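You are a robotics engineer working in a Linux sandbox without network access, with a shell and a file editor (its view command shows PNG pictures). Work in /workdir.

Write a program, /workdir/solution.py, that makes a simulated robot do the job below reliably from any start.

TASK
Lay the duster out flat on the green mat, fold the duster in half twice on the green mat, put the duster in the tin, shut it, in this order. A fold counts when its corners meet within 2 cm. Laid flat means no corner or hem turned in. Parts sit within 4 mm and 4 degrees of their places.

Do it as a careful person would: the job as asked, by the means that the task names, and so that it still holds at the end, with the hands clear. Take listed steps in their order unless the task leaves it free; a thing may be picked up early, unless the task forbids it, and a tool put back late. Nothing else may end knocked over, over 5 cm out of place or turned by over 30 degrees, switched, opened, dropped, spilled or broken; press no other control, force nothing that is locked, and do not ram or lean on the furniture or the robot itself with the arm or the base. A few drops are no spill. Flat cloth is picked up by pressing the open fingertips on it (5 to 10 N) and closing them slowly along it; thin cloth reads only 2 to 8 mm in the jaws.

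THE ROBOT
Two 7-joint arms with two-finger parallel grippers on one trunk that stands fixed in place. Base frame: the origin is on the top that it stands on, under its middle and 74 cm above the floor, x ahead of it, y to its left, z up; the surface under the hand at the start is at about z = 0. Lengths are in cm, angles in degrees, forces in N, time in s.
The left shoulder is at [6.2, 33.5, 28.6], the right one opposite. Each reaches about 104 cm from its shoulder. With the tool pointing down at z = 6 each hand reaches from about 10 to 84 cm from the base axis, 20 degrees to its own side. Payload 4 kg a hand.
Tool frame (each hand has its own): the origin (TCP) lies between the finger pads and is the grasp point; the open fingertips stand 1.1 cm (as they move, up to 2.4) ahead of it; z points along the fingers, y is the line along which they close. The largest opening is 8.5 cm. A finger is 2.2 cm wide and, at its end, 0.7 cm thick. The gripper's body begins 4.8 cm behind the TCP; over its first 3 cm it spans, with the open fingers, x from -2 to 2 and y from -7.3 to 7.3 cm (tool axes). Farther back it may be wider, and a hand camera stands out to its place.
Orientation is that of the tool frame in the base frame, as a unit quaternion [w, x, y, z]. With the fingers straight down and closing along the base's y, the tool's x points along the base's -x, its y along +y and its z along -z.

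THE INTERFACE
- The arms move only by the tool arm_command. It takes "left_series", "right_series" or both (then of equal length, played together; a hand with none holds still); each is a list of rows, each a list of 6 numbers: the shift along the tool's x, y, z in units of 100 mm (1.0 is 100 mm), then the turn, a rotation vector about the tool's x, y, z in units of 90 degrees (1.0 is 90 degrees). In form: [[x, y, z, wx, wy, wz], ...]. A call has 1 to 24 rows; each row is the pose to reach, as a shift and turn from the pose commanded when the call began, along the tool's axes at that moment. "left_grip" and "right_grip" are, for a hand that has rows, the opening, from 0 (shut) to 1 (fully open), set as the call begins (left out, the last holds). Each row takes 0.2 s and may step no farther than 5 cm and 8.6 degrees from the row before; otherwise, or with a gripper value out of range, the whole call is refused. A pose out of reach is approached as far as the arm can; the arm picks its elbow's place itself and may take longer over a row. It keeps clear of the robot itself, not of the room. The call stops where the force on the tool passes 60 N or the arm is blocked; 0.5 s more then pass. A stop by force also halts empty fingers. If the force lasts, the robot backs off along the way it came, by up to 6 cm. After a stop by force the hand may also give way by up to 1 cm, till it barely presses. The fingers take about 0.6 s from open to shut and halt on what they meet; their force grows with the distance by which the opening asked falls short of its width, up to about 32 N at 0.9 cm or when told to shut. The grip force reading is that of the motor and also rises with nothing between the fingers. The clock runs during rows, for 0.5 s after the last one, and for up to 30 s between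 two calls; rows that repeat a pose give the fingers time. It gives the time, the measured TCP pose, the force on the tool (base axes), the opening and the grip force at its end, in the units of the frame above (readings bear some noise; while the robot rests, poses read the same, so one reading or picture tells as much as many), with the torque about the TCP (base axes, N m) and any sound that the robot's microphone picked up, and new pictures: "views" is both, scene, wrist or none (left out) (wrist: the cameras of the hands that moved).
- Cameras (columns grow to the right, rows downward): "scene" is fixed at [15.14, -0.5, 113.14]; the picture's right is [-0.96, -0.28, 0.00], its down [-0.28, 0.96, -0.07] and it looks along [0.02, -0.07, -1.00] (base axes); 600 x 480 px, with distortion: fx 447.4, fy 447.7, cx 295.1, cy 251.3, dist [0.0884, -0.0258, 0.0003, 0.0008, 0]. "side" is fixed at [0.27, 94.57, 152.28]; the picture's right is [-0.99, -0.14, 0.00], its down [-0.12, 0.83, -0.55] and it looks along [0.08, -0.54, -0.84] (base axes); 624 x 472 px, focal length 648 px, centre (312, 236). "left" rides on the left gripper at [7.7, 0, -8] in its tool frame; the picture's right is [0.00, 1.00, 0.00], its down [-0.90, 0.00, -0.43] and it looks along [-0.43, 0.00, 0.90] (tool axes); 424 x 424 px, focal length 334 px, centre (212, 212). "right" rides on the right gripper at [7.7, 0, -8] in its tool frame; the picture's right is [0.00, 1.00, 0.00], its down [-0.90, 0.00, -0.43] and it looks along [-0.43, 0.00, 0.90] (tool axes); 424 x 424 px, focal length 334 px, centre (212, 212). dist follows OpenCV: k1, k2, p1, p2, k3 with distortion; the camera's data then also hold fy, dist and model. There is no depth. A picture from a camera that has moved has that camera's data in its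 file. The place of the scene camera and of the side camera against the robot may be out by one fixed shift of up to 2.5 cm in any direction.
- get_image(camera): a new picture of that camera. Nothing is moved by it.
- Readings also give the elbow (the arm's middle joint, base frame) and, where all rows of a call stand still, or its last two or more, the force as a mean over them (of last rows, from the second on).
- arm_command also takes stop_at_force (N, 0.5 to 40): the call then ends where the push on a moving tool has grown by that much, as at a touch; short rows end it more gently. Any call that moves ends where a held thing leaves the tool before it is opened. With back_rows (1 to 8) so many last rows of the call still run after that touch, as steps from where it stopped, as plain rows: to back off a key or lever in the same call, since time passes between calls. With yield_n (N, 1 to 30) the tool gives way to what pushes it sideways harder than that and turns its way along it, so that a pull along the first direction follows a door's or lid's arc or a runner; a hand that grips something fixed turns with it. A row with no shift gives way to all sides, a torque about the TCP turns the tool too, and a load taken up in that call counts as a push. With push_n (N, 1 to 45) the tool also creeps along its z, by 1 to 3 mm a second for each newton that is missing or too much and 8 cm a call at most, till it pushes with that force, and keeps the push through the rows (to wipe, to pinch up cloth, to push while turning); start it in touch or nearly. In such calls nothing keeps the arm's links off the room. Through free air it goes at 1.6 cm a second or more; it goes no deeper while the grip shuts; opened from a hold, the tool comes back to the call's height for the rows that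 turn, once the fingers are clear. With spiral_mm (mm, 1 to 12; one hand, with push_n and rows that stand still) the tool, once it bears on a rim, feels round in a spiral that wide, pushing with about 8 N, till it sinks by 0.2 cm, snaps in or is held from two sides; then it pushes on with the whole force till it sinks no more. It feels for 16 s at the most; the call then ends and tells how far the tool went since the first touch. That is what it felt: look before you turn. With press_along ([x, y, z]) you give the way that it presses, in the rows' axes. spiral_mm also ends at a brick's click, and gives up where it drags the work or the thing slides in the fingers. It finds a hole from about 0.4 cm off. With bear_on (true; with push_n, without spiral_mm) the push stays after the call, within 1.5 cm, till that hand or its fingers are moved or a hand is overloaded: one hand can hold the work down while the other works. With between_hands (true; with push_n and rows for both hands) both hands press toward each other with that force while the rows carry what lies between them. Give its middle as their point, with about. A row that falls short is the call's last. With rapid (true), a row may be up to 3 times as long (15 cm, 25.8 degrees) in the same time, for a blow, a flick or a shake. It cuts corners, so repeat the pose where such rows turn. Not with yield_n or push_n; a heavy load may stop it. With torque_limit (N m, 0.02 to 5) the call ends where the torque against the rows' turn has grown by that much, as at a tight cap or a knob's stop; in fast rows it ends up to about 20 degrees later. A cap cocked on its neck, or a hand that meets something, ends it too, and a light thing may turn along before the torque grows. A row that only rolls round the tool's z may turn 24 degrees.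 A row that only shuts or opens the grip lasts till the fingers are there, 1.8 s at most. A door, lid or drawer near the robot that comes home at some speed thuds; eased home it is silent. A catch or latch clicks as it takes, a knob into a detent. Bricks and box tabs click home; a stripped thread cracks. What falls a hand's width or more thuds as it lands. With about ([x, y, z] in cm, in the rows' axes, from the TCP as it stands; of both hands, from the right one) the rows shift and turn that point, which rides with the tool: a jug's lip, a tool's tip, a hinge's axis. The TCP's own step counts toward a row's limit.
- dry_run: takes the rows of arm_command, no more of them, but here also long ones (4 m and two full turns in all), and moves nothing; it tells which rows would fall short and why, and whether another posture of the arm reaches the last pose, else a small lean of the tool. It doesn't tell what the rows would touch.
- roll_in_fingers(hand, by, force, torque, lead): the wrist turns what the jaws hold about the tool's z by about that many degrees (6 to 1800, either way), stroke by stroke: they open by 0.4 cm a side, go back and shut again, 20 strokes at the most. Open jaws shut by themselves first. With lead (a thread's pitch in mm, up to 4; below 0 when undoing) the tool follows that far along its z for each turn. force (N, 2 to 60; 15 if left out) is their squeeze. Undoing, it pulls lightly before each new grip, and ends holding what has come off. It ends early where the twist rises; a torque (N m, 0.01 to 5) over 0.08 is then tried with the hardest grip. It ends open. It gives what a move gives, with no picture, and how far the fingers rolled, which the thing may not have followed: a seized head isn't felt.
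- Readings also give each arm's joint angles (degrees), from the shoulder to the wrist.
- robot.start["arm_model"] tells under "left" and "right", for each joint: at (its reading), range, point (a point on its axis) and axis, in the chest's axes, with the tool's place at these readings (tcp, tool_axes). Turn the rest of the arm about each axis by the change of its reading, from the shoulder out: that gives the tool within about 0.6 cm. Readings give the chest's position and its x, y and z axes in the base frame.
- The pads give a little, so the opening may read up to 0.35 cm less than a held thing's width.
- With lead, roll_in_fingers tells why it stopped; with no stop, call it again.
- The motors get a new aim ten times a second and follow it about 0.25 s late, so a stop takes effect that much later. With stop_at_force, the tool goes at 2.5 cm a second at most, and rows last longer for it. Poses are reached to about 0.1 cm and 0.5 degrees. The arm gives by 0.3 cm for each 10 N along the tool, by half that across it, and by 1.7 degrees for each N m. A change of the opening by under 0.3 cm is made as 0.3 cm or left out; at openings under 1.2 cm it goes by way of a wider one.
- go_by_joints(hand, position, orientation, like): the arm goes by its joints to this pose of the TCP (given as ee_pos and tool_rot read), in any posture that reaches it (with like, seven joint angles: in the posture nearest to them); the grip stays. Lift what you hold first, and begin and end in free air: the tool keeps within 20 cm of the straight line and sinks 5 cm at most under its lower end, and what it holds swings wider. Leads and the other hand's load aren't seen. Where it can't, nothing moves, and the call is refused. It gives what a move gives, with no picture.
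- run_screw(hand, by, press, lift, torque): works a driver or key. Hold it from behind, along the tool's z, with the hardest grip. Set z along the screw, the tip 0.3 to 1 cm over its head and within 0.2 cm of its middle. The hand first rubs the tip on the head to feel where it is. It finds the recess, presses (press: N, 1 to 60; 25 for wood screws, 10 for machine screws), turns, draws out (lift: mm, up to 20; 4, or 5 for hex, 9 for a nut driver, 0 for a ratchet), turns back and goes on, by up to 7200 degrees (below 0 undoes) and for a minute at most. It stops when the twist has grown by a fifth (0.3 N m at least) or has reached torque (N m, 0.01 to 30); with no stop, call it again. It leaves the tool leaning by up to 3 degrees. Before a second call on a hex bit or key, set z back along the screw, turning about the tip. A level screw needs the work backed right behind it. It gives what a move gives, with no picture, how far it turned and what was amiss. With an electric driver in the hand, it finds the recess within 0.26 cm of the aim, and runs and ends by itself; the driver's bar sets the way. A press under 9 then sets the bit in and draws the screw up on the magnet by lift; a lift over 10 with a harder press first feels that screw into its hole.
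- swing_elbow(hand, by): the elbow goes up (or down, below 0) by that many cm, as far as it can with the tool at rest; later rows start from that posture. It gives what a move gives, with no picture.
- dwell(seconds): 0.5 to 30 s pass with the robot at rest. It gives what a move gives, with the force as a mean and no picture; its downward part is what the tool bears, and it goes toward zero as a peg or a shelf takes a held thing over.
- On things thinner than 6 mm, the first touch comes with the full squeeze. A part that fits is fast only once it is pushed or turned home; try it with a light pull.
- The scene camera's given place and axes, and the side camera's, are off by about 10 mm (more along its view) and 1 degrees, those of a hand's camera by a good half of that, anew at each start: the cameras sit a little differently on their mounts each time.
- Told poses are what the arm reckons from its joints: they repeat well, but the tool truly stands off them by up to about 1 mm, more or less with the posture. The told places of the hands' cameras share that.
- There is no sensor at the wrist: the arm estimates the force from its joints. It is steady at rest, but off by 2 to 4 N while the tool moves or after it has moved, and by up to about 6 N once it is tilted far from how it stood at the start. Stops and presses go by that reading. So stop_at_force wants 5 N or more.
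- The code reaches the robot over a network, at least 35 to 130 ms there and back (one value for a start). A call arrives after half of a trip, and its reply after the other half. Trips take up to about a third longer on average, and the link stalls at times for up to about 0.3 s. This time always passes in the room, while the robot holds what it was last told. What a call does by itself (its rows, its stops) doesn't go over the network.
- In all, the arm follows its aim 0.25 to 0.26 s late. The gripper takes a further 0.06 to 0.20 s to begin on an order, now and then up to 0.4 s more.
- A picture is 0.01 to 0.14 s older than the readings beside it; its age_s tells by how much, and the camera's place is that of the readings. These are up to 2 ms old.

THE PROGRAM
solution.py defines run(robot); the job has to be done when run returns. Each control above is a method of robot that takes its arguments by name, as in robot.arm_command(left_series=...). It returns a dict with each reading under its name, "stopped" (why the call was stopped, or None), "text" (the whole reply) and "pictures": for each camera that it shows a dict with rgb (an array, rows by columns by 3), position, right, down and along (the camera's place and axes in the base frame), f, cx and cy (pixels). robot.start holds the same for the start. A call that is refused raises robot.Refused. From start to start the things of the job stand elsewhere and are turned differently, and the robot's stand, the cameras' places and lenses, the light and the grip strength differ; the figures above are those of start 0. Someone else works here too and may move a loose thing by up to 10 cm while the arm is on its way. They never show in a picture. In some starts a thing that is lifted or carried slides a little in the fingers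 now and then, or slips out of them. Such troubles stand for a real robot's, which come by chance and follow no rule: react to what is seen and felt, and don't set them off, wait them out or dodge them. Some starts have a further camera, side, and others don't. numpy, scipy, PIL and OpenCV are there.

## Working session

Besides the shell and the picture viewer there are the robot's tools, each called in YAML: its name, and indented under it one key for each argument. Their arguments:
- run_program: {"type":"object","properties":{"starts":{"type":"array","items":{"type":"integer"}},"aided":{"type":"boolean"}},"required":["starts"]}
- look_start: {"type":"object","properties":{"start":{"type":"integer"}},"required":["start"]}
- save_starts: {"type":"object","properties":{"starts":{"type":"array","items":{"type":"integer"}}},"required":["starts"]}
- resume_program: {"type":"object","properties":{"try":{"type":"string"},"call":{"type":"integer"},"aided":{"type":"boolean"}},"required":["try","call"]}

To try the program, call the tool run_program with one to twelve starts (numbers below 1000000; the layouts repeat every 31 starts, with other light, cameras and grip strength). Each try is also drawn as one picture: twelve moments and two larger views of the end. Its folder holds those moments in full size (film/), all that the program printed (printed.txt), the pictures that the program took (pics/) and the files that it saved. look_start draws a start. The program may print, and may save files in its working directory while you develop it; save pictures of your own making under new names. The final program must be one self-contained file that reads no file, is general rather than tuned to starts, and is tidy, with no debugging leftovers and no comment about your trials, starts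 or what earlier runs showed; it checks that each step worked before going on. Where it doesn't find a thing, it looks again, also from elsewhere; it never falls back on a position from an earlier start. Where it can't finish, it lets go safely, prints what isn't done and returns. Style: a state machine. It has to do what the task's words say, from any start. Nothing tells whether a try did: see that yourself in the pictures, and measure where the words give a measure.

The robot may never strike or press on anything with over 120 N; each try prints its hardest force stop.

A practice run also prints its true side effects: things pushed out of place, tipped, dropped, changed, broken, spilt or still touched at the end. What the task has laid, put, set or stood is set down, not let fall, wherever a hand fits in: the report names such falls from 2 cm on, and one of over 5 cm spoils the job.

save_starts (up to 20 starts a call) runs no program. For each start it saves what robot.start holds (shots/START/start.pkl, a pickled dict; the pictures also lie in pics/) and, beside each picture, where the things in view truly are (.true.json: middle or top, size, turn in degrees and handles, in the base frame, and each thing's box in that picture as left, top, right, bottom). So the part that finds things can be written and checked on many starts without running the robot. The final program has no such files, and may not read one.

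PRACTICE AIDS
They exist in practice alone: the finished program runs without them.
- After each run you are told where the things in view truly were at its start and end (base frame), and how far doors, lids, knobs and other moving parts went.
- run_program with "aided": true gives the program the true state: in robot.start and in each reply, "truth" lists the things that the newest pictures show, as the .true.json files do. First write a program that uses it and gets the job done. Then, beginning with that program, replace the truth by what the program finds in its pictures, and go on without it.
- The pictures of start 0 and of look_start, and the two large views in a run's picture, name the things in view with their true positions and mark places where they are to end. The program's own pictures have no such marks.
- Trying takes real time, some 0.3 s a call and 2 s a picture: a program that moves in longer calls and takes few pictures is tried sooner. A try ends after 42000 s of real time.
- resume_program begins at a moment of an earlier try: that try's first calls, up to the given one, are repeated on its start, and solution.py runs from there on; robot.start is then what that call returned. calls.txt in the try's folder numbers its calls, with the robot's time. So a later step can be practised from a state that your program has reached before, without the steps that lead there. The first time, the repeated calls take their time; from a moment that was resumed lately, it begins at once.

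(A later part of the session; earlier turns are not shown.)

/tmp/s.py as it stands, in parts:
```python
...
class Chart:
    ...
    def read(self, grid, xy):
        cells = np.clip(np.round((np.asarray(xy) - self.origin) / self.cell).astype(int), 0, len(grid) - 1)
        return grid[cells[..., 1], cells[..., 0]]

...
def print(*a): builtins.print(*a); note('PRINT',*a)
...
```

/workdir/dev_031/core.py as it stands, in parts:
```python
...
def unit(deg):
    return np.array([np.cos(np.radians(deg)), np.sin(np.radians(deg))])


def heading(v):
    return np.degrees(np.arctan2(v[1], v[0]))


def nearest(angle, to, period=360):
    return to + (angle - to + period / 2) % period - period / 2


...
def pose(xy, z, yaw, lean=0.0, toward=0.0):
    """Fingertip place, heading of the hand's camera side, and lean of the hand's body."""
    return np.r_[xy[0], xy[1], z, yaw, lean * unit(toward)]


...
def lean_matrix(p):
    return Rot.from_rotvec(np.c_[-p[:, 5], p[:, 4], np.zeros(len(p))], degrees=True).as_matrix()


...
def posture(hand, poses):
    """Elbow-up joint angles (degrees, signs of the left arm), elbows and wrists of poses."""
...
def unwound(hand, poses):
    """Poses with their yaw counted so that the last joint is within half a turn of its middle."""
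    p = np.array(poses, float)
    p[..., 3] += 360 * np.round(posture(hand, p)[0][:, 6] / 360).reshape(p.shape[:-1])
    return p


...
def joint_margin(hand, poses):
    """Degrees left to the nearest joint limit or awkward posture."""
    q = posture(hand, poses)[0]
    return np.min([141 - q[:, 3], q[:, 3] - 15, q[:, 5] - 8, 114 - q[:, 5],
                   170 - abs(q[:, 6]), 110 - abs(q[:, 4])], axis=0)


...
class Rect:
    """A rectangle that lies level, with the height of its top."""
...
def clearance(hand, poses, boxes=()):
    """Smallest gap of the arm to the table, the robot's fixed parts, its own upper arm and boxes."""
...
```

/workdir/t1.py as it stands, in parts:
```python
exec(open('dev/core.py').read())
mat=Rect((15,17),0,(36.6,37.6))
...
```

```bash
cd /workdir && for d in runs/034_start*; do python3 - $d <<'E'
import sys,re
real=0;o=[]
for l in open(sys.argv[1]+'/log.txt'):
    m=re.search(r'real=(\d+)',l)
    if m: real=int(m[1])
    if l.startswith('STATE'): o.append(f"{l.split()[1][:6]}:{real}")
print(sys.argv[1][9:],' '.join(o[2:]),'end',real)
E
done; cat dev/sc2.py; diff dev_031/arms.py dev/arms.py; diff dev_031/fold.py dev/fold.py
```

```text
start0 make_r:226 make_r:283 spread:289 spread:557 spread:1189 spread:1319 fold_o:1343 fold_t:1853 fold_t:2051 fold_t:2222 check_:3251 end 3257
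start1 make_r:239 spread:247 spread:507 spread:1063 spread:1185 fold_o:1196 fold_t:1726 check_:2656 end 2668
start10 make_r:201 make_r:249 spread:256 spread:562 spread:1073 spread:1793 spread:1895 spread:1981 spread:2107 fold_o:2118 fold_t:2594 fold_t:2717 end 3169
start14 make_r:247 spread:255 spread:524 spread:1142 spread:1262 spread:1336 fold_o:1347 fold_t:1863 check_:2746 end 2760
start15 make_r:233 spread:241 spread:554 spread:1131 spread:1774 spread:1879 spread:1951 spread:2062 spread:2782 spread:2884 spread:2959 spread:3041 fold_o:3070 fold_t:3418 check_:4371 end 4377
start19 make_r:244 spread:250 spread:562 spread:1157 spread:1284 fold_o:1294 fold_t:1809 end 2354
start2 make_r:244 spread:253 spread:527 spread:1113 spread:1250 fold_o:1261 fold_t:1785 end 2337
start21 make_r:225 spread:231 spread:504 spread:1116 spread:1244 fold_o:1255 fold_t:1758 check_:2812 end 2831
start23 make_r:208 spread:218 spread:623 spread:1298 spread:1896 spread:2012 spread:2092 spread:2160 spread:2238 spread:2338 spread:2549 fold_o:2567 fold_t:2981 fold_t:3300 end 3306
start3 make_r:228 spread:235 spread:473 spread:1047 spread:1173 fold_o:1183 fold_t:1739 check_:2678 end 2691
start4 make_r:220 spread:226 spread:406 spread:608 spread:1136 spread:1235 fold_o:1258 fold_t:1774 check_:2558 end 2564
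start5 make_r:244 spread:252 spread:505 spread:1092 spread:1208 fold_o:1219 fold_t:1735 fold_t:2203 check_:3212 end 3218

STARTS=[int(s) for s in '0 1 2 3 4 5 10 21 14 15 19 23'.split()]
def idx(): return STARTS.index(startno()) if startno() in STARTS else startno()%12
LIMIT.update(t=640,real=3300)
V='wrist' if VIEWS else 'none'
_pl=Spreader.plan_lay
def plan_lay(self,*a):
    global AT_CORNER
    AT_CORNER=AT_CORNER._replace(aside=[3.1,4.4][idx()%2]); return _pl(self,*a)
Spreader.plan_lay=plan_lay
def drawn_back(w): return 5.715-np.sqrt(5.715**2-max(w/2-.66,0)**2)
def astride(pin,yaw,inward,w,tilt):
    back=FINGER*(tilt>0); t=np.radians(tilt); side=w/2+back; short=drawn_back(w)
    return pose(pin[:2]-(side*np.cos(t)+short*np.sin(t)-back)*unit(inward),pin[2]+side*np.sin(t)-short*np.cos(t),yaw,tilt,inward)
def rock(arms,hand,pin,yaw,inward,w,tilt,push,grip=True,**k):
    p=arms.where(hand); t0=p[4:]@unit(inward); w0=arms.width(hand)
    pin=pin+[0,0,p[2]-astride(pin,yaw,inward,w0,t0)[2]]
    if not grip: w=w0
    n=max(int(np.ceil(abs(tilt-t0)/3)),1)
    rows=[astride(pin,yaw,inward,w,t) for t in np.linspace(t0,tilt,n+1)[1:]]
    rows=[astride(pin,yaw,inward,w,t0)]*(2*grip)+rows+rows[-1:]
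    if grip: k['grip']={hand:w}
    arms.press(hand,rows,push,**k)
    note('   pinz',round(pin[2],2),'tilt',round(arms.where(hand)[4:]@unit(inward),1),'slip',round((arms.where(hand)-astride(pin,yaw,inward,arms.width(hand),arms.where(hand)[4:]@unit(inward)))[:2]@unit(inward),2))
def edge_on(corner,yaw,inward,w,tilt,lean=0):
    R=Rot.from_rotvec(np.r_[unit(inward+90),0]*tilt,degrees=True)*Rot.from_rotvec(np.r_[unit(inward),0]*lean,degrees=True)
    b=R.apply([0,0,1]); P=corner-drawn_back(w)*b+w/2*R.apply(np.r_[unit(inward),0])
    p=pose(P,P[2],0,np.degrees(np.arccos(min(b[2],1))),heading(b))
    p[3]=nearest(heading(lean_matrix(p[None])[0].T@R.apply(np.r_[unit(yaw),0])),yaw); return p
def scoop(hands,hand,edge,inward,D,e,T,e2,drift,G=3.0,out=45,push=7):
    arms=hands.arms; w=D+.8; u=np.r_[unit(inward),0]; note('>> scoop',D,e,T,e2,drift)
    yaw=unwound(hand,pose(edge,1,nearest(inward+90,0,180)))[3]
    close=hands.hover(hand,pose(edge,.5,yaw),w); seen=close.rim_toward(edge+2*unit(inward),inward+180); note('edge',fmt(edge),seen.round(2))
    edge=edge+((seen-edge)@unit(inward))*unit(inward); pin=np.r_[edge+D*unit(inward),.55]
    zero=arms.bear_on(hand,astride(pin,yaw,inward,w,0),w,push); push+=zero
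    arms.tilt_onto_mat(hand,unit(inward),push); t=arms.where(hand)[4:]@unit(inward)
    rock(arms,hand,pin,yaw,inward,D-e,t*(w+.3)/(D-e+.3),push,views=V)
    rock(arms,hand,pin,yaw,inward,None,T/2,push,False,views=V)
    if e2: rock(arms,hand,pin,yaw,inward,D-e-e2,T/2,push)
    rock(arms,hand,pin,yaw,inward,None,T,push,False,views=V)
    p,w=arms.where(hand),arms.width(hand); T=p[4:]@unit(inward)
    c=p[:3]-edge_on(np.zeros(3),yaw,inward,w,T)[:3]; note('corner',((c[:2]-edge)@unit(inward)).round(2),c[2].round(2))
    arms.play({hand:np.array([edge_on(c+drift*s*u,yaw,inward,w,T*(1-s)) for s in np.linspace(0,1,9)[1:]])},views=V); c=c+drift*u
    arms.play({hand:np.array([edge_on(c+.3*s*u,yaw,inward,w,-out*s,15*s) for s in np.linspace(0,1,10)[1:]])},views=V); c=c+.3*u
    goal=np.r_[edge+G*unit(inward),1.1]
    arms.play({hand:np.array([edge_on(c+s*(goal-c),yaw,inward,w,-out,15) for s in np.linspace(0,1,7)[1:]])},views=V)
    for ww in [x for x in (4.2,2.8,1.4,0) if x<w-.4]:
        arms.play({hand:np.array([edge_on(goal,yaw,inward,max(ww,.3),-out,15)]*3)},grip={hand:ww},views=V if ww==0 else 'none')
    note('== scooped',arms.width(hand))
    return edge,yaw
def put_back(hands,hand,edge,yaw,inward):
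    arms=hands.arms; goal=np.r_[edge+3*unit(inward),1.1]
    arms.play({hand:np.array([edge_on(goal+[0,0,.4],yaw,inward,2.5,-45,15)]*3)},grip={hand:2.5})
    arms.move({hand:[edge_on(goal+np.r_[-d*unit(inward),z],yaw,inward,2.5,t,15) for d,z,t in((4,1.5,-45),(5,4,-35),(4,10,0))]},step=1.2)
def flip(job,edge,far,yaw,way,last):
    arms,hand=job.arms,'right'; a=edge+3*unit(way); end=far-3.3*unit(way); span=dist(a,end)
    route=[edge_on(np.r_[a+s*(end-a),1+z*span],yaw,way,.3,t,l) for s,z,t,l in((.03,.12,-36,15),(.18,.31,-22,12),(.5,.42,0,5),(.75,.35,last*.8,0),(.92,.2,last,0),(1,.06,last,0))]
    arms.move({hand:route[:3]},step=1.5,turn=5,views=V); arms.move({hand:route[3:]},step=1.5,views=V)
    arms.hold([hand],3,grip={hand:3.0},views=V)
    arms.glide({hand:[pose(end+d*unit(way),z,yaw,l,way) for d,z,l in((1.0,1.7,8),(2.5,1.4,0),(5,1.2,0))]},fixed_end=False,step=1.2)
    job.hands.lift(hand)
VAR=dict(A=(5.4,.4,28,.3,.3),B=(5.4,.7,36,0,.3),C=(5.4,1.0,44,0,0),D=(7.1,.6,30,.4,.3),E=(3.7,.35,36,0,.5),F=(2.3,.3,36,0,.6),G=(7.1,1.1,38,0,0))
PLAN='ABE DCF BGA CDB GAE BDF AGC DBE CAF GBD BCE ADG'.split()
def fold_twice(self):
    note('STATE fold_twice after call',self.robot.n); dump(self,'fold_twice'); LIMIT.update(t=1e4,real=4600)
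    hands,arms=self.hands,self.arms
    for k,v in enumerate(PLAN[idx()]):
        o=self.scene.find_duster(); strip=self.folded_shape(o,SIDE)
        if strip is None: return self.start_over() if k==0 and arms.reading['time']<350 else 'done'
        way=nearest(strip.yaw,0,180)+90; edge,far=(o.rim_toward(strip.centre,way+t) for t in(180,0)); note('>> V'+v)
        edge,yaw=scoop(hands,'right',edge,way,*VAR[v])
        if arms.width('right')>.16 and (k==2 or k==1 and idx()%2==0 and arms.width('right')<.34):
            flip(self,edge,far,yaw,way,14); break
        put_back(hands,'right',edge,yaw,way)
    else:
        global AT_STRIP
        o=self.scene.find_duster(); AT_STRIP=AT_STRIP._replace(layers=.2); fold_strip(hands,o,o.fit((FOLDED,SIDE))); return 'check_folds'
    self.scene.duster=strip.centre+7*unit(way); return 'check_folds'
Job.fold_twice=fold_twice
def check_folds(self):
    note('STATE check_folds after call',self.robot.n); dump(self,'check_folds')
    o=self.scene.find_duster(); self.folded_shape(o,FOLDED); raise Enough
Job.check_folds=check_folds
if os.environ.get('V'):
    def run(robot):
        job=begin(robot); job.find_things(); job.scene.duster=np.array([24,15.]); job.fold_twice()
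137c137,153
<     def pinch(self, hand, p, opening, push, inward=None, layers=0.0):
---
>     def tilt_onto_mat(self, hand, across, push):
>         """Tilts a hand whose one finger bears on layers till the other, beside them, just stands on the mat."""
>         def tilt():
>             return -self.where(hand)[4:] @ across
> 
>         def tilt_to(angle):
>             rows = self.trace({hand: self.where(hand) + pose((0, 0), 0, 0, tilt() - angle, heading(across))}, turn=4)[hand]
>             self.press(hand, [*rows, rows[-1], rows[-1]], push)
> 
>         half = self.width(hand) / 2
>         layers = self.where(hand)[2] + half * np.radians(tilt())
>         tilt_to(np.degrees(0.55 / half))
>         layers -= self.where(hand)[2] - (half + FINGER) * np.radians(tilt())
>         tilt_to(np.degrees(np.clip(layers, 0.15, 1.0) / (2 * half + FINGER - 0.4)))
>         return layers
> 
>     def pinch(self, hand, p, opening, push, inward=None):
140c156
<         If inward is given, the finger on that side stays where it is, on layers (cm) that lie above the other finger.
---
>         If inward is given, the finger on that side pins all layers and the other pushes their edges up to it.
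142,150c158,166
<         def tilt(width):
<             return pose((0, 0), 0, 0, -np.degrees(layers / (width + FINGER)), heading(across))
< 
<         across = unit(p[3] + 90) * (0 if inward is None else np.sign(unit(p[3] + 90) @ unit(inward)))
<         zero = self.bear_on(hand, p + tilt(opening), opening, push)
<         for width in np.linspace(opening, 1.4, 2 if inward is None else 5)[1:]:
<             row = self.where(hand) + pose(across * (self.width(hand) - width) / 2, 0, 0) + tilt(width) - tilt(self.width(hand))
<             self.press(hand, [row] * 3, zero + push, grip={hand: width})
<         self.press(hand, [self.where(hand)] * 3, zero + 4, grip={hand: 0.5})
---
>         zero, across, widths = self.bear_on(hand, p, opening, push), np.zeros(2), [1.4]
>         if inward is not None:
>             across = unit(p[3] + 90) * np.sign(unit(p[3] + 90) @ unit(inward))
>             self.tilt_onto_mat(hand, across, zero + push)
>         if inward is not None or opening > 5:
>             widths = np.linspace(opening, 1.4, round(opening + 0.6))[1:]
>         for width, force in [(width, push) for width in widths] + [(0.5, 4)]:
>             shift = across * (self.width(hand) - max(width, 0.8)) / 2
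>             self.press(hand, [self.where(hand) + pose(shift, 0, 0)] * 3, zero + force, grip={hand: width})
```

```bash
cd /workdir && cat > k2.py <<'E'
exec(open('dev/core.py').read())
ROOM = [Rect((115, 0), 0, (100, 400), 200), Rect((0, -111), 0, (400, 100), 200), Rect((50, 92), 0, (28, 100), 32)]
def drawn_back(w): return 5.715-np.sqrt(5.715**2-max(w/2-.66,0)**2)
def edge_on(corner,yaw,inward,w,tilt,lean=0):
    R=Rot.from_rotvec(np.r_[unit(inward+90),0]*tilt,degrees=True)*Rot.from_rotvec(np.r_[unit(inward),0]*lean,degrees=True)
    b=R.apply([0,0,1]); P=corner-drawn_back(w)*b+w/2*R.apply(np.r_[unit(inward),0])
    p=pose(P,P[2],0,np.degrees(np.arccos(min(b[2],1))),heading(b))
    p[3]=nearest(heading(lean_matrix(p[None])[0].T@R.apply(np.r_[unit(yaw),0])),yaw); return p
for name,c,tilts in (('out',(24,-1,1.1),(-30,-38,-45,-52)),('in',(24,4.3,1.1),(-30,-38,-45,-52)),('end',(24,25.5,1.6),(10,20,27,35))):
  for yaw in (0,180):
    print(name,yaw)
    for t in tilts:
        o=[]
        for l in (-8,0,5,10,15,22):
            p=unwound('right',edge_on(np.array(c),yaw,90,4 if name!='end' else .3,t,l)); q=posture('right',p)[0][0]
            o.append(f'l{l}: j{joint_margin("right",p)[0]:.0f} c{clearance("right",p,ROOM)[0]:.1f} ({q[3]:.0f},{q[4]:.0f},{q[5]:.0f},{q[6]:.0f})')
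        print('  ',t,' '.join(o))
E
python3 k2.py; python3 t18.py 032 | cut -c1-140 | grep -v "tilt\|PRINT"
```

```text
out 0
   -30 l-8: j-52 c3.9 (149,162,38,-108) l0: j-24 c4.0 (144,134,30,-91) l5: j-5 c3.9 (140,115,29,-76) l10: j5 c3.9 (136,97,30,-61) l15: j10 c3.8 (131,82,33,-49) l22: j17 c3.7 (124,67,40,-37)
   -38 l-8: j-47 c3.5 (155,157,58,-114) l0: j-26 c3.6 (149,136,46,-103) l5: j-11 c3.6 (144,121,41,-93) l10: j1 c3.5 (140,106,40,-81) l15: j6 c3.5 (135,92,40,-69) l22: j13 c3.3 (128,76,44,-55)
   -45 l-8: j-41 c3.2 (159,151,76,-122) l0: j-24 c3.2 (152,134,59,-113) l5: j-11 c3.2 (147,121,52,-104) l10: j-1 c3.1 (142,109,48,-94) l15: j4 c3.1 (137,96,47,-83) l22: j12 c3.0 (129,81,49,-69)
   -52 l-8: j-32 c2.7 (160,142,90,-133) l0: j-18 c2.7 (153,128,69,-123) l5: j-8 c2.7 (148,118,61,-114) l10: j-2 c2.7 (143,107,56,-104) l15: j3 c2.6 (138,97,54,-93) l22: j11 c2.4 (130,83,54,-79)
out 180
   -30 l-8: j-52 c3.9 (149,162,38,72) l0: j-24 c4.0 (144,134,30,89) l5: j-5 c3.9 (140,115,29,104) l10: j5 c3.9 (136,97,30,119) l15: j10 c3.8 (131,82,33,131) l22: j17 c3.7 (124,67,40,143)
   -38 l-8: j-47 c3.5 (155,157,58,66) l0: j-26 c3.6 (149,136,46,77) l5: j-11 c3.6 (144,121,41,87) l10: j1 c3.5 (140,106,40,99) l15: j6 c3.5 (135,92,40,111) l22: j13 c3.3 (128,76,44,125)
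   -45 l-8: j-41 c3.2 (159,151,76,58) l0: j-24 c3.2 (152,134,59,67) l5: j-11 c3.2 (147,121,52,76) l10: j-1 c3.1 (142,109,48,86) l15: j4 c3.1 (137,96,47,97) l22: j12 c3.0 (129,81,49,111)
   -52 l-8: j-32 c2.7 (160,142,90,47) l0: j-18 c2.7 (153,128,69,57) l5: j-8 c2.7 (148,118,61,66) l10: j-2 c2.7 (143,107,56,76) l15: j3 c2.6 (138,97,54,87) l22: j11 c2.4 (130,83,54,101)
in 0
   -30 l-8: j-55 c3.9 (141,165,30,-103) l0: j-24 c4.0 (137,134,26,-81) l5: j-3 c3.9 (133,113,26,-65) l10: j12 c3.9 (129,95,29,-51) l15: j16 c3.8 (125,81,33,-40) l22: j22 c3.7 (119,68,40,-30)
   -38 l-8: j-51 c3.5 (147,161,49,-106) l0: j-29 c3.6 (142,139,41,-95) l5: j-14 c3.6 (138,124,39,-84) l10: j1 c3.5 (134,109,38,-73) l15: j11 c3.5 (130,95,39,-62) l22: j18 c3.3 (123,79,44,-49)
   -45 l-8: j-47 c3.2 (152,157,67,-110) l0: j-29 c3.2 (146,139,55,-104) l5: j-17 c3.2 (142,127,50,-96) l10: j-4 c3.1 (137,114,48,-86) l15: j9 c3.1 (132,101,47,-76) l22: j16 c3.0 (125,85,49,-63)
   -52 l-8: j-42 c2.7 (154,152,84,-117) l0: j-26 c2.7 (148,136,68,-112) l5: j-15 c2.7 (144,125,62,-105) l10: j-4 c2.7 (139,114,57,-97) l15: j7 c2.6 (134,103,55,-88) l22: j14 c2.4 (127,89,55,-75)
in 180
   -30 l-8: j-55 c3.9 (141,165,30,77) l0: j-24 c4.0 (137,134,26,99) l5: j-3 c3.9 (133,113,26,115) l10: j12 c3.9 (129,95,29,129) l15: j16 c3.8 (125,81,33,140) l22: j20 c3.7 (119,68,40,150)
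   -38 l-8: j-51 c3.5 (147,161,49,74) l0: j-29 c3.6 (142,139,41,85) l5: j-14 c3.6 (138,124,39,96) l10: j1 c3.5 (134,109,38,107) l15: j11 c3.5 (130,95,39,118) l22: j18 c3.3 (123,79,44,131)
   -45 l-8: j-47 c3.2 (152,157,67,70) l0: j-29 c3.2 (146,139,55,76) l5: j-17 c3.2 (142,127,50,84) l10: j-4 c3.1 (137,114,48,94) l15: j9 c3.1 (132,101,47,104) l22: j16 c3.0 (125,85,49,117)
   -52 l-8: j-42 c2.7 (154,152,84,63) l0: j-26 c2.7 (148,136,68,68) l5: j-15 c2.7 (144,125,62,75) l10: j-4 c2.7 (139,114,57,83) l15: j7 c2.6 (134,103,55,92) l22: j14 c2.4 (127,89,55,105)
end 0
   10 l-8: j38 c2.7 (53,-10,72,81) l0: j34 c4.9 (49,-3,76,75) l5: j31 c4.9 (46,2,79,72) l10: j27 c4.8 (42,6,83,69) l15: j23 c4.7 (38,10,87,67) l22: j16 c4.6 (31,16,93,65)
   20 l-8: j14 c2.7 (29,-12,95,79) l0: j6 c4.3 (21,-5,101,75) l5: j-2 c4.2 (13,-1,107,74) l10: j-15 c2.6 (0,4,115,74) l15: j-15 c0.8 (0,8,116,74) l22: j-15 c0.3 (0,14,118,74)
   27 l-8: j-15 c1.3 (0,-14,116,74) l0: j-15 c3.8 (0,-7,118,74) l5: j-15 c3.7 (0,-3,119,75) l10: j-15 c0.9 (0,2,120,75) l15: j-15 c-1.7 (0,6,121,75) l22: j-15 c-3.2 (0,13,123,76)
   35 l-8: j-15 c1.4 (0,-16,122,73) l0: j-15 c3.1 (0,-9,124,74) l5: j-15 c3.1 (0,-5,125,75) l10: j-15 c0.7 (0,0,126,76) l15: j-15 c-2.1 (0,5,127,77) l22: j-15 c-5.5 (0,11,128,79)
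end 180
   10 l-8: j38 c2.1 (53,-10,72,-99) l0: j34 c3.4 (49,-3,76,-105) l5: j31 c4.1 (46,2,79,-108) l10: j27 c4.8 (42,6,83,-111) l15: j23 c4.7 (38,10,87,-113) l22: j16 c4.6 (31,16,93,-115)
   20 l-8: j14 c2.0 (29,-12,95,-101) l0: j6 c2.8 (21,-5,101,-105) l5: j-2 c3.6 (13,-1,107,-106) l10: j-15 c2.6 (0,4,115,-106) l15: j-15 c0.8 (0,8,116,-106) l22: j-15 c0.3 (0,14,118,-106)
   27 l-8: j-15 c1.3 (0,-14,116,-106) l0: j-15 c2.7 (0,-7,118,-106) l5: j-15 c3.4 (0,-3,119,-105) l10: j-15 c0.9 (0,2,120,-105) l15: j-15 c-1.7 (0,6,121,-105) l22: j-15 c-3.2 (0,13,123,-104)
   35 l-8: j-15 c1.4 (0,-16,122,-107) l0: j-15 c2.9 (0,-9,124,-106) l5: j-15 c3.1 (0,-5,125,-105) l10: j-15 c0.7 (0,0,126,-104) l15: j-15 c-2.1 (0,5,127,-103) l22: j-15 c-5.5 (0,11,128,-101)
runs/032_start7
  flat@103 0.98 z[0.3, 1.9, 1.3, 0.3]
  f1@130 [1.4 2.7]
     pinch  True w0.35
     pinch  True w0.43
  check_folds@172 max3.4 xy3.4 z[0.9, 1.8, 1.3, 1.6] top3.4
  S0
     pinch  True w0.47
     pinch  True w0.74
     pinch  True w0.74
  check_tin@258 max3.8 xy3.1 z[0.5, 1.2, 0.5, 2.9] top4.3
runs/032_start9
  flat@136 0.98 z[0.3, 1.7, 1.3, 0.5]
  f1@164 [1.  1.9]
     pinch  True w0.43
  check_folds@188 max2.5 xy2.0 z[0.9, 1.8, 1.5, 2.4] top2.4
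  S1
     pinch  True w0.68
     pinch  True w0.43
     pinch  True w0.51
  check_tin@268 max2.9 xy2.4 z[0.5, 2.2, 2.4, 2.0] top3.1
runs/032_start10
  flat@96 0.99 z[0.5, 0.3, 0.8, 0.3]
  f1@123 [0.3 0.7]
     pinch  True w0.4
     pinch  True w0.32
     pinch  True w0.44
  check_folds@184 max3.0 xy2.6 z[0.3, 0.4, 1.8, 2.2] top2.5
  S2
     pinch  True w0.51
     pinch  True w0.68
     pinch  True w0.68
  check_tin@264 max4.0 xy4.0 z[0.5, 0.6, 1.2, 1.6] top2.7
runs/032_start11
  flat@111 0.97 z[0.3, 1.5, 1.5, 0.3]
  f1@138 [1.6 1.6]
     pinch  True w0.43
  check_folds@162 max2.4 xy2.0 z[0.4, 1.7, 1.4, 1.8] top2.8
  S3
     pinch  True w0.55
  check_tin@214 max2.4 xy2.0 z[1.4, 1.5, 2.3, 3.7] top4.1
runs/032_start12
  flat@142 1.0 z[0.3, 1.8, 1.2, 0.3]
  f1@169 [1.  1.6]
     pinch  True w0.47
  check_folds@194 max2.3 xy2.2 z[0.3, 0.6, 0.8, 2.3] top2.3
  S0
     pinch  True w1.12
  check_tin@238 max3.2 xy3.2 z[0.5, 0.5, 0.5, 1.2] top2.8
runs/032_start13
  flat@245 0.94 z[0.3, 1.7, 0.3, 1.3]
  f1@272 [0.8 1.2]
     pinch  True w0.24
     pinch  True w0.32
     pinch  True w0.24
  check_folds@331 max22.9 xy22.9 z[0.3, 0.3, 2.5, 1.1] top3.2
runs/032_start16
  flat@123 0.96 z[0.3, 1.7, 1.4, 0.3]
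  f1@151 [1.1 2.4]
     pinch  True w0.27
     pinch  True w0.68
  check_folds@194 max15.5 xy15.5 z[0.5, 2.0, 0.7, 0.3] top4.0
  S2
     pinch  True w0.42
     pinch  True w0.42
     pinch  True w0.42
  check_tin@275 max14.0 xy13.6 z[0.8, 2.3, 1.0, 4.2] top4.6
runs/032_start17
  flat@114 0.99 z[0.3, 1.8, 1.2, 0.3]
  f1@141 [1.2 2.5]
     pinch  True w0.68
  check_folds@166 max4.1 xy4.0 z[0.4, 1.6, 2.1, 1.2] top2.7
  S3
     pinch  True w0.43
  check_tin@208 max3.4 xy3.3 z[0.5, 1.0, 2.5, 2.0] top4.2
runs/032_start18
  flat@109 0.97 z[1.4, 1.1, 1.0, 0.3]
  f1@136 [0.7 1.2]
     pinch  True w0.96
  check_folds@162 max3.4 xy3.4 z[0.3, 0.5, 0.9, 1.1] top3.6
  S0
     pinch  True w0.64
     pinch  True w0.67
     pinch  True w0.67
  check_tin@249 max2.9 xy2.8 z[0.5, 0.5, 0.5, 1.2] top3.1
runs/032_start20
  flat@117 0.97 z[0.9, 1.9, 1.4, 0.5]
  f1@144 [1.8 2.7]
     pinch  True w0.43
  check_folds@169 max6.9 xy5.8 z[0.3, 2.1, 3.3, 3.9] top3.9
  S1
     pinch  True w0.59
     pinch  True w0.59
     pinch  True w0.59
  check_tin@250 max4.1 xy3.8 z[0.5, 2.4, 2.3, 2.2] top3.6
runs/032_start21
  flat@123 0.97 z[0.6, 0.3, 1.3, 0.3]
  f1@150 [0.3 1.1]
     pinch  True w0.4
     pinch  True w0.4
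     pinch  True w0.4
  check_folds@211 max6.0 xy4.1 z[0.3, 0.4, 1.3, 4.6] top4.6
  S2
     pinch  True w0.68
     pinch  True w0.65
     pinch  True w0.68
  check_tin@300 max2.4 xy2.3 z[0.5, 0.7, 1.0, 1.1] top2.7
runs/032_start22
  flat@101 0.97 z[0.9, 1.3, 1.1, 0.3]
  f1@128 [1.3 2.4]
     pinch  True w0.44
  check_folds@153 max3.9 xy3.7 z[0.3, 1.5, 1.3, 1.5] top2.6
  S3
     pinch  True w0.44
  check_tin@195 max4.3 xy3.6 z[0.5, 2.3, 2.6, 2.9] top4.6
```

```bash
cd /workdir && grep -n "stow_packet" -A6 dev_030/tin.py | head -12; grep -n "stow_packet\|def stow" -A3 dev_030/main.py dev/fold2.py | head -20; grep -n "AT_PACKET =\|AT_FOLD =" dev_030/*.py; cat dev/fake.py | head -100; cat ff.sh
```

```text
49:def stow_packet(hands, outline, packet):
50-    """Lifts the folded duster by the middle of its last fold and lays it into the tin."""
51-    scene, arms, tin = hands.scene, hands.arms, hands.scene.tin
52-    tip, plans = Tip(outline.rim_toward(packet.centre, packet.yaw), packet.yaw + 180, 0), []
53-    for way in nearest(tin.yaw + np.arange(0, 360, 90), packet.yaw):
54-        end = tin.centre + STOW_PATH[-1][0] * unit(way)
55-        hand, p, cost = hands.nearer_hand(tip, AT_EDGE, [(end, way - packet.yaw)], "right")
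dev_030/main.py:143:    def stow(self):
dev_030/main.py-144-        outline = self.scene.find_duster()
dev_030/main.py-145-        packet = self.folded_shape(outline, FOLDED)
dev_030/main.py-146-        if packet is None:
--
dev_030/main.py:148:        stow_packet(self.hands, outline, packet.facing(self.scene.mat.yaw))
dev_030/main.py-149-        return "check_tin"
dev_030/main.py-150-
dev_030/main.py-151-    def check_tin(self):
--
dev/fold2.py:50:def stow(self):
dev/fold2.py-51-    note('STATE stow after call',self.robot.n); dump(self,'stow')
dev/fold2.py-52-    global AT_EDGE
dev/fold2.py-53-    if idx()%2: AT_EDGE=AT_EDGE._replace(still=False,depth=1.6,opening=5.0)
dev/fold2.py:54:    o=self.scene.find_duster(); stow_packet(self.hands,o,o.fit((FOLDED,FOLDED)).facing(self.crease)); return 'check_tin'
dev/fold2.py-55-Job.stow=stow
dev/fold2.py-56-_spread=Job.spread
dev/fold2.py-57-def spread(self):
# kinematic stand-in for the robot with a crude renderer, to check plans offline:  fake.py LAYOUT
import numpy as np,pickle,copy,sys,cv2,json,time
from scipy.spatial.transform import Rotation as Rot
class Fake:
    class Refused(Exception): pass
    def __init__(s,n,S,flat=None):
        s.S=S; start=pickle.load(open(f'/workdir/shots/{n}/start.pkl','rb')); T={t['name']:t for t in json.load(open(f'/workdir/shots/{n}/pics/000_scene.true.json'))['things']}
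        s.pics=start['pictures']; s.r={k:v for k,v in start.items() if k not in('pictures','arm_model')}; s.r.update(stopped=None,text=''); s.t=0
        s.tin=S.Rect(T['tin']['centre'],T['tin']['yaw'],18.6,5); s.lid=S.Rect(T['tin lid']['centre'],T['tin lid']['yaw'],18.8,1.5)
        c=np.array(T['duster']['own_corners'])[:,:2]; d=c[3]-c[2]; d/=np.linalg.norm(d); n_=np.array([d[1],-d[0]]); m=(c[2]+c[3])/2
        s.poly=np.array([c[2],c[2]+6*(d+n_),m+7*n_,c[3]+6*(n_-d),c[3],c[3]-6*(n_+d),m-8*n_,c[2]+6*(d-n_)]); s.own=[6,7,0,4]
        if flat: s.poly=S.Rect(flat[:2],flat[2],flat[3:5]).corners(); s.own=[0,1,2,3]
        s.rng=np.random.default_rng(n); s.held={}; s.start=s.reply(['scene','left','right'])
    def picture(s,c):
        S=s.S; p=dict(s.pics[c])
        if c in S.HANDS:
            P,R=s.tcp(c); p.update(position=(P+R@[7.7,0,-8]).tolist(),right=R[:,1].tolist(),down=(R@[-.9026,0,-.4305]).tolist(),along=(R@[-.4305,0,.9026]).tolist())
        p.pop('dist',None); H,W=p['rgb'].shape[:2]; v,u=np.indices((H,W)); A=np.array([p['right'],p['down'],p['along']])
        ray=np.dstack([(u-p['cx'])/p['f'],(v-p['cy'])/p.get('fy',p['f']),np.ones((H,W))])@A; o=np.array(p['position'])
        g=lambda z:o[:2]+ray[...,:2]*((z-o[2])/np.minimum(ray[...,2:],-1e-3))
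        im=np.full((H,W,3),150,np.uint8); im[S.Rect((15,17),0,(36.6,37.6)).outside(g(.2))<0]=(40,100,65)
        for z in(0,2.5,5): im[s.tin.outside(g(z))<0]=(30,50,105)
        G=np.zeros((1400,1400),np.uint8); cv2.fillPoly(G,[np.int32((s.poly+60)*10)],1); q=np.clip((g(.3)+60)*10+.5,0,1399).astype(int); im[(G[q[...,1],q[...,0]]>0)&((s.tin.outside(g(5))<-.5)|(s.tin.outside(s.poly.mean(0))>0))]=(170,130,20)
        for z in(s.lid.top-1.5,s.lid.top): im[s.lid.outside(g(z))<0]=(30,50,105)
        im[np.linalg.norm(g(s.lid.top+1.2)-s.lid.centre,axis=-1)<1.4]=160
        p['rgb']=im; return p
    def tcp(s,h): w,x,y,z=s.r[h+'_tool_rot']; return np.array(s.r[h+'_ee_pos']),Rot.from_quat([x,y,z,w]).as_matrix()
    def where(s,h): a=s.S.Arms.__new__(s.S.Arms); a.reading=s.r; return a.where(h)
    def reply(s,cams):
        s.r['time']=round(s.t,1)
        return dict(copy.deepcopy(s.r),pictures={c:s.picture(c) for c in cams},truth=[dict(name='duster',centre=s.poly.mean(0).tolist(),own_corners=np.c_[s.poly[s.own],[.3]*4].round(1).tolist(),top_z=1,lies_open=.5),dict(name='tin',top=0)]+[dict(name=k,centre=b.centre.round(2).tolist(),yaw=b.yaw,tilt=0) for k,b in(('tin',s.tin),('tin lid',s.lid))] if cams else [])
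    def _set(s,h,p,R):
        S=s.S; x,y,z,w=Rot.from_matrix(R).as_quat(); s.r[h+'_ee_pos']=p.round(2).tolist(); s.r[h+'_tool_rot']=[w,x,y,z]
        q,e,_=S.posture(h,s.where(h)); s.r[h+'_joint angles']=(q[0]*S.MIRROR[h]).tolist(); s.r[h+'_elbow']=e[0].tolist()
    def arm_command(s,**k):
        S=s.S; s.top=0; s.r['stopped']=None; hs=[h for h in S.HANDS if h+'_series' in k]; old={h:s.where(h) for h in hs}
        for h in hs:
            rows=np.array(k[h+'_series']); p,R=s.tcp(h); z=np.vstack([np.zeros(6),rows]); m=3 if k.get('rapid') else 1
            Q=Rot.from_rotvec(z[:,3:]*90,degrees=True); w=old[h]
            if len(rows)>24 or np.linalg.norm(np.diff(z[:,:3],axis=0),axis=1).max()>.5*m or np.degrees((Q[:-1].inv()*Q[1:]).magnitude()).max()>8.6*m: raise s.Refused('step')
            if h+'_grip' in k:
                s.r[h+'_grip_width']=k[h+'_grip']*8.5
                if k[h+'_grip']>.05: s.held.pop(h,None)
                elif h not in s.held:
                    if w[2]<1.2 and cv2.pointPolygonTest(np.float32(s.poly),tuple(map(float,w[:2])),True)>-.5: s.held[h]='poly'
                    elif np.linalg.norm(w[:2]-s.lid.centre)<1.5: s.held[h]='lid'
                    elif abs(s.tin.outside(w[:2]))<1.5: s.held[h]='tin'
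                if h in s.held: s.r[h+'_grip_width']=dict(poly=1.2 if cv2.contourArea(np.float32(s.poly))<450 and len(s.poly)==4 else .22,tin=.4,lid=2.5)[s.held[h]]
            for r in rows: s._set(h,p+R@r[:3]*10,R@Rot.from_rotvec(r[3:]*90,degrees=True).as_matrix()); s.top=max(s.top,s.where(h)[2])
            floor={'tin':2.2,'lid':1.7+4.3*(S.dist(s.where(h)[:2],s.tin.centre)<3)}.get(s.held.get(h),.3)
            if 'stop_at_force' in k and s.where(h)[2]<floor: p,R=s.tcp(h); s._set(h,p+[0,0,floor-s.where(h)[2]],R); s.r['stopped']='force'
            if 'push_n' in k and h+'_grip' not in k and h not in s.held and S.dist(old[h][:2],s.where(h)[:2])>.5:
                w=s.where(h); t=np.radians(np.clip(w[3]-old[h][3],-2,9)); s.poly=(s.poly-old[h][:2])@np.array([[np.cos(t),np.sin(t)],[-np.sin(t),np.cos(t)]])+w[:2]
        cloth=[h for h in s.held if s.held[h]=='poly']
        if len(cloth)==2 and len(hs)==2:
            a,b=s.where('left'),s.where('right'); m=(a+b)[:2]/2; d=(a-b)[:2]/S.dist(a[:2],b[:2]); n=np.array([d[1],-d[0]]); mv=m-(old['left']+old['right'])[:2]/2
            if abs(mv@n)>2: s.dirn=n*np.sign(mv@n)
            if max(a[2],b[2])>1.9 and abs(mv@n)>0: s.high=max(s.top,getattr(s,'high',0))
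            wide=S.dist(a[:2],b[:2])>17; rnd=lambda k:s.rng.normal(size=2)*k
            if min(a[2],b[2])<3.8 and getattr(s,'high',0)>8:
                if s.high>28: r=S.Rect(m-9.4*s.dirn+rnd(1),S.heading(d)+rnd(3)[0],27.7)
                elif wide: r=S.Rect(m-5.2*s.dirn+rnd(.5),S.heading(d)+rnd(1.5)[0],(28,14.2))
                elif s.high>18: r=S.Rect(s.tin.centre,s.tin.yaw,14.2)
                else: r=S.Rect(m-5.2*s.dirn+rnd(.5),S.heading(d)+rnd(2)[0],14.2)
                s.poly=r.corners(); s.own=[0,1,2,3]; s.high=0
        else:
            for h in hs:
                if h in s.held:
                    w=s.where(h); t=np.radians(w[3]-old[h][3]); R=np.array([[np.cos(t),np.sin(t)],[-np.sin(t),np.cos(t)]])
                    if s.held[h]=='poly':
                        area=cv2.contourArea(np.float32(s.poly))
                        if len(s.poly)==4 and area<250:
                            if s.tin.outside(w[:2])<0 and w[2]<4: s.poly=S.Rect(s.tin.centre,s.tin.yaw,14.2).corners()
                        elif len(s.poly)==4 and area<450:
                            if s.top>8 and 1.8<w[2]<4: s.poly=S.Rect(w[:2]+[0,2.2],0,14.2).corners()
                        elif len(cloth)==1 and S.dist(w[:2],old[h][:2])>12:
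                            u=S.unit(-95+s.rng.normal()*8); v=np.array([-u[1],u[0]]); c=w[:2]
                            u=S.unit(-108+s.rng.normal()*5); v=np.array([-u[1],u[0]]); s.poly=np.array([c-2*u,c+8*u-4*v,c+22*u-9*v,c+36*u,c+20*u+16*v,c+14*u+10*v,c+9*u+5*v]); s.own=[0,2,3,4]
                    else:
                        b=getattr(s,s.held[h]); b.centre=(b.centre-old[h][:2])@R+w[:2]; b.yaw+=np.degrees(t)
                        if s.held[h]=='lid': b.top+=w[2]-old[h][2]
        s.t+=len(rows)*.2+.6; v=k.get('views','none')
        return s.reply((hs if v in('wrist','both') else [])+(['scene'] if v in('scene','both') else []))
    def go_by_joints(s,hand,position,orientation,like):
        w,x,y,z=orientation; s.r[hand+'_joint angles']=like; s._set(hand,np.array(position),Rot.from_quat([x,y,z,w]).as_matrix()); return s.reply([])
    def dwell(s,seconds): s.t+=seconds; return s.reply([])
    def get_image(s,camera): r=s.reply([camera]); return dict(time=None,pictures=r['pictures'],text='',truth=r['truth'])
if __name__=='__main__':
    import os; sys.path.insert(0,'/workdir'); import solution as S
    n=int(sys.argv[1]); d=f'/workdir/runs/fake_start{n}'; os.system(f'rm -rf {d}; mkdir -p {d}'); os.chdir(d)
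    f=Fake(n%31,S,[float(v) for v in sys.argv[2:]]); t=time.process_time(); S.run(f); print('sim',round(f.t),'cpu',round(time.process_time()-t))
for n in "$@"; do (V=1 timeout 550 python3 dev/fake.py $n 2>&1 | grep -v '^[0-9]' | sed 's/^STATE //' | cut -c1-150 | uniq | tail -22 | tr '\n' ';' > /tmp/f$n.txt) & done; wait; for n in "$@"; do echo "[$n] $(cat /tmp/f$n.txt)"; done
```

```bash
cd /workdir && A=24,15,17 python3 st.py 330 4 034_start0:100-150 034_start1:100-135 034_start2:100-135 034_start3:100-135 034_start5:100-135 034_start14:100-145; grep -h "STATE fold_tw" runs/034_start{0,1,2,3,5,14}/log.txt
```

```text
STATE fold_twice after call 137
STATE fold_twice after call 157
STATE fold_twice after call 175
STATE fold_twice after call 126
STATE fold_twice after call 129
STATE fold_twice after call 125
STATE fold_twice after call 127
STATE fold_twice after call 168
STATE fold_twice after call 136
```

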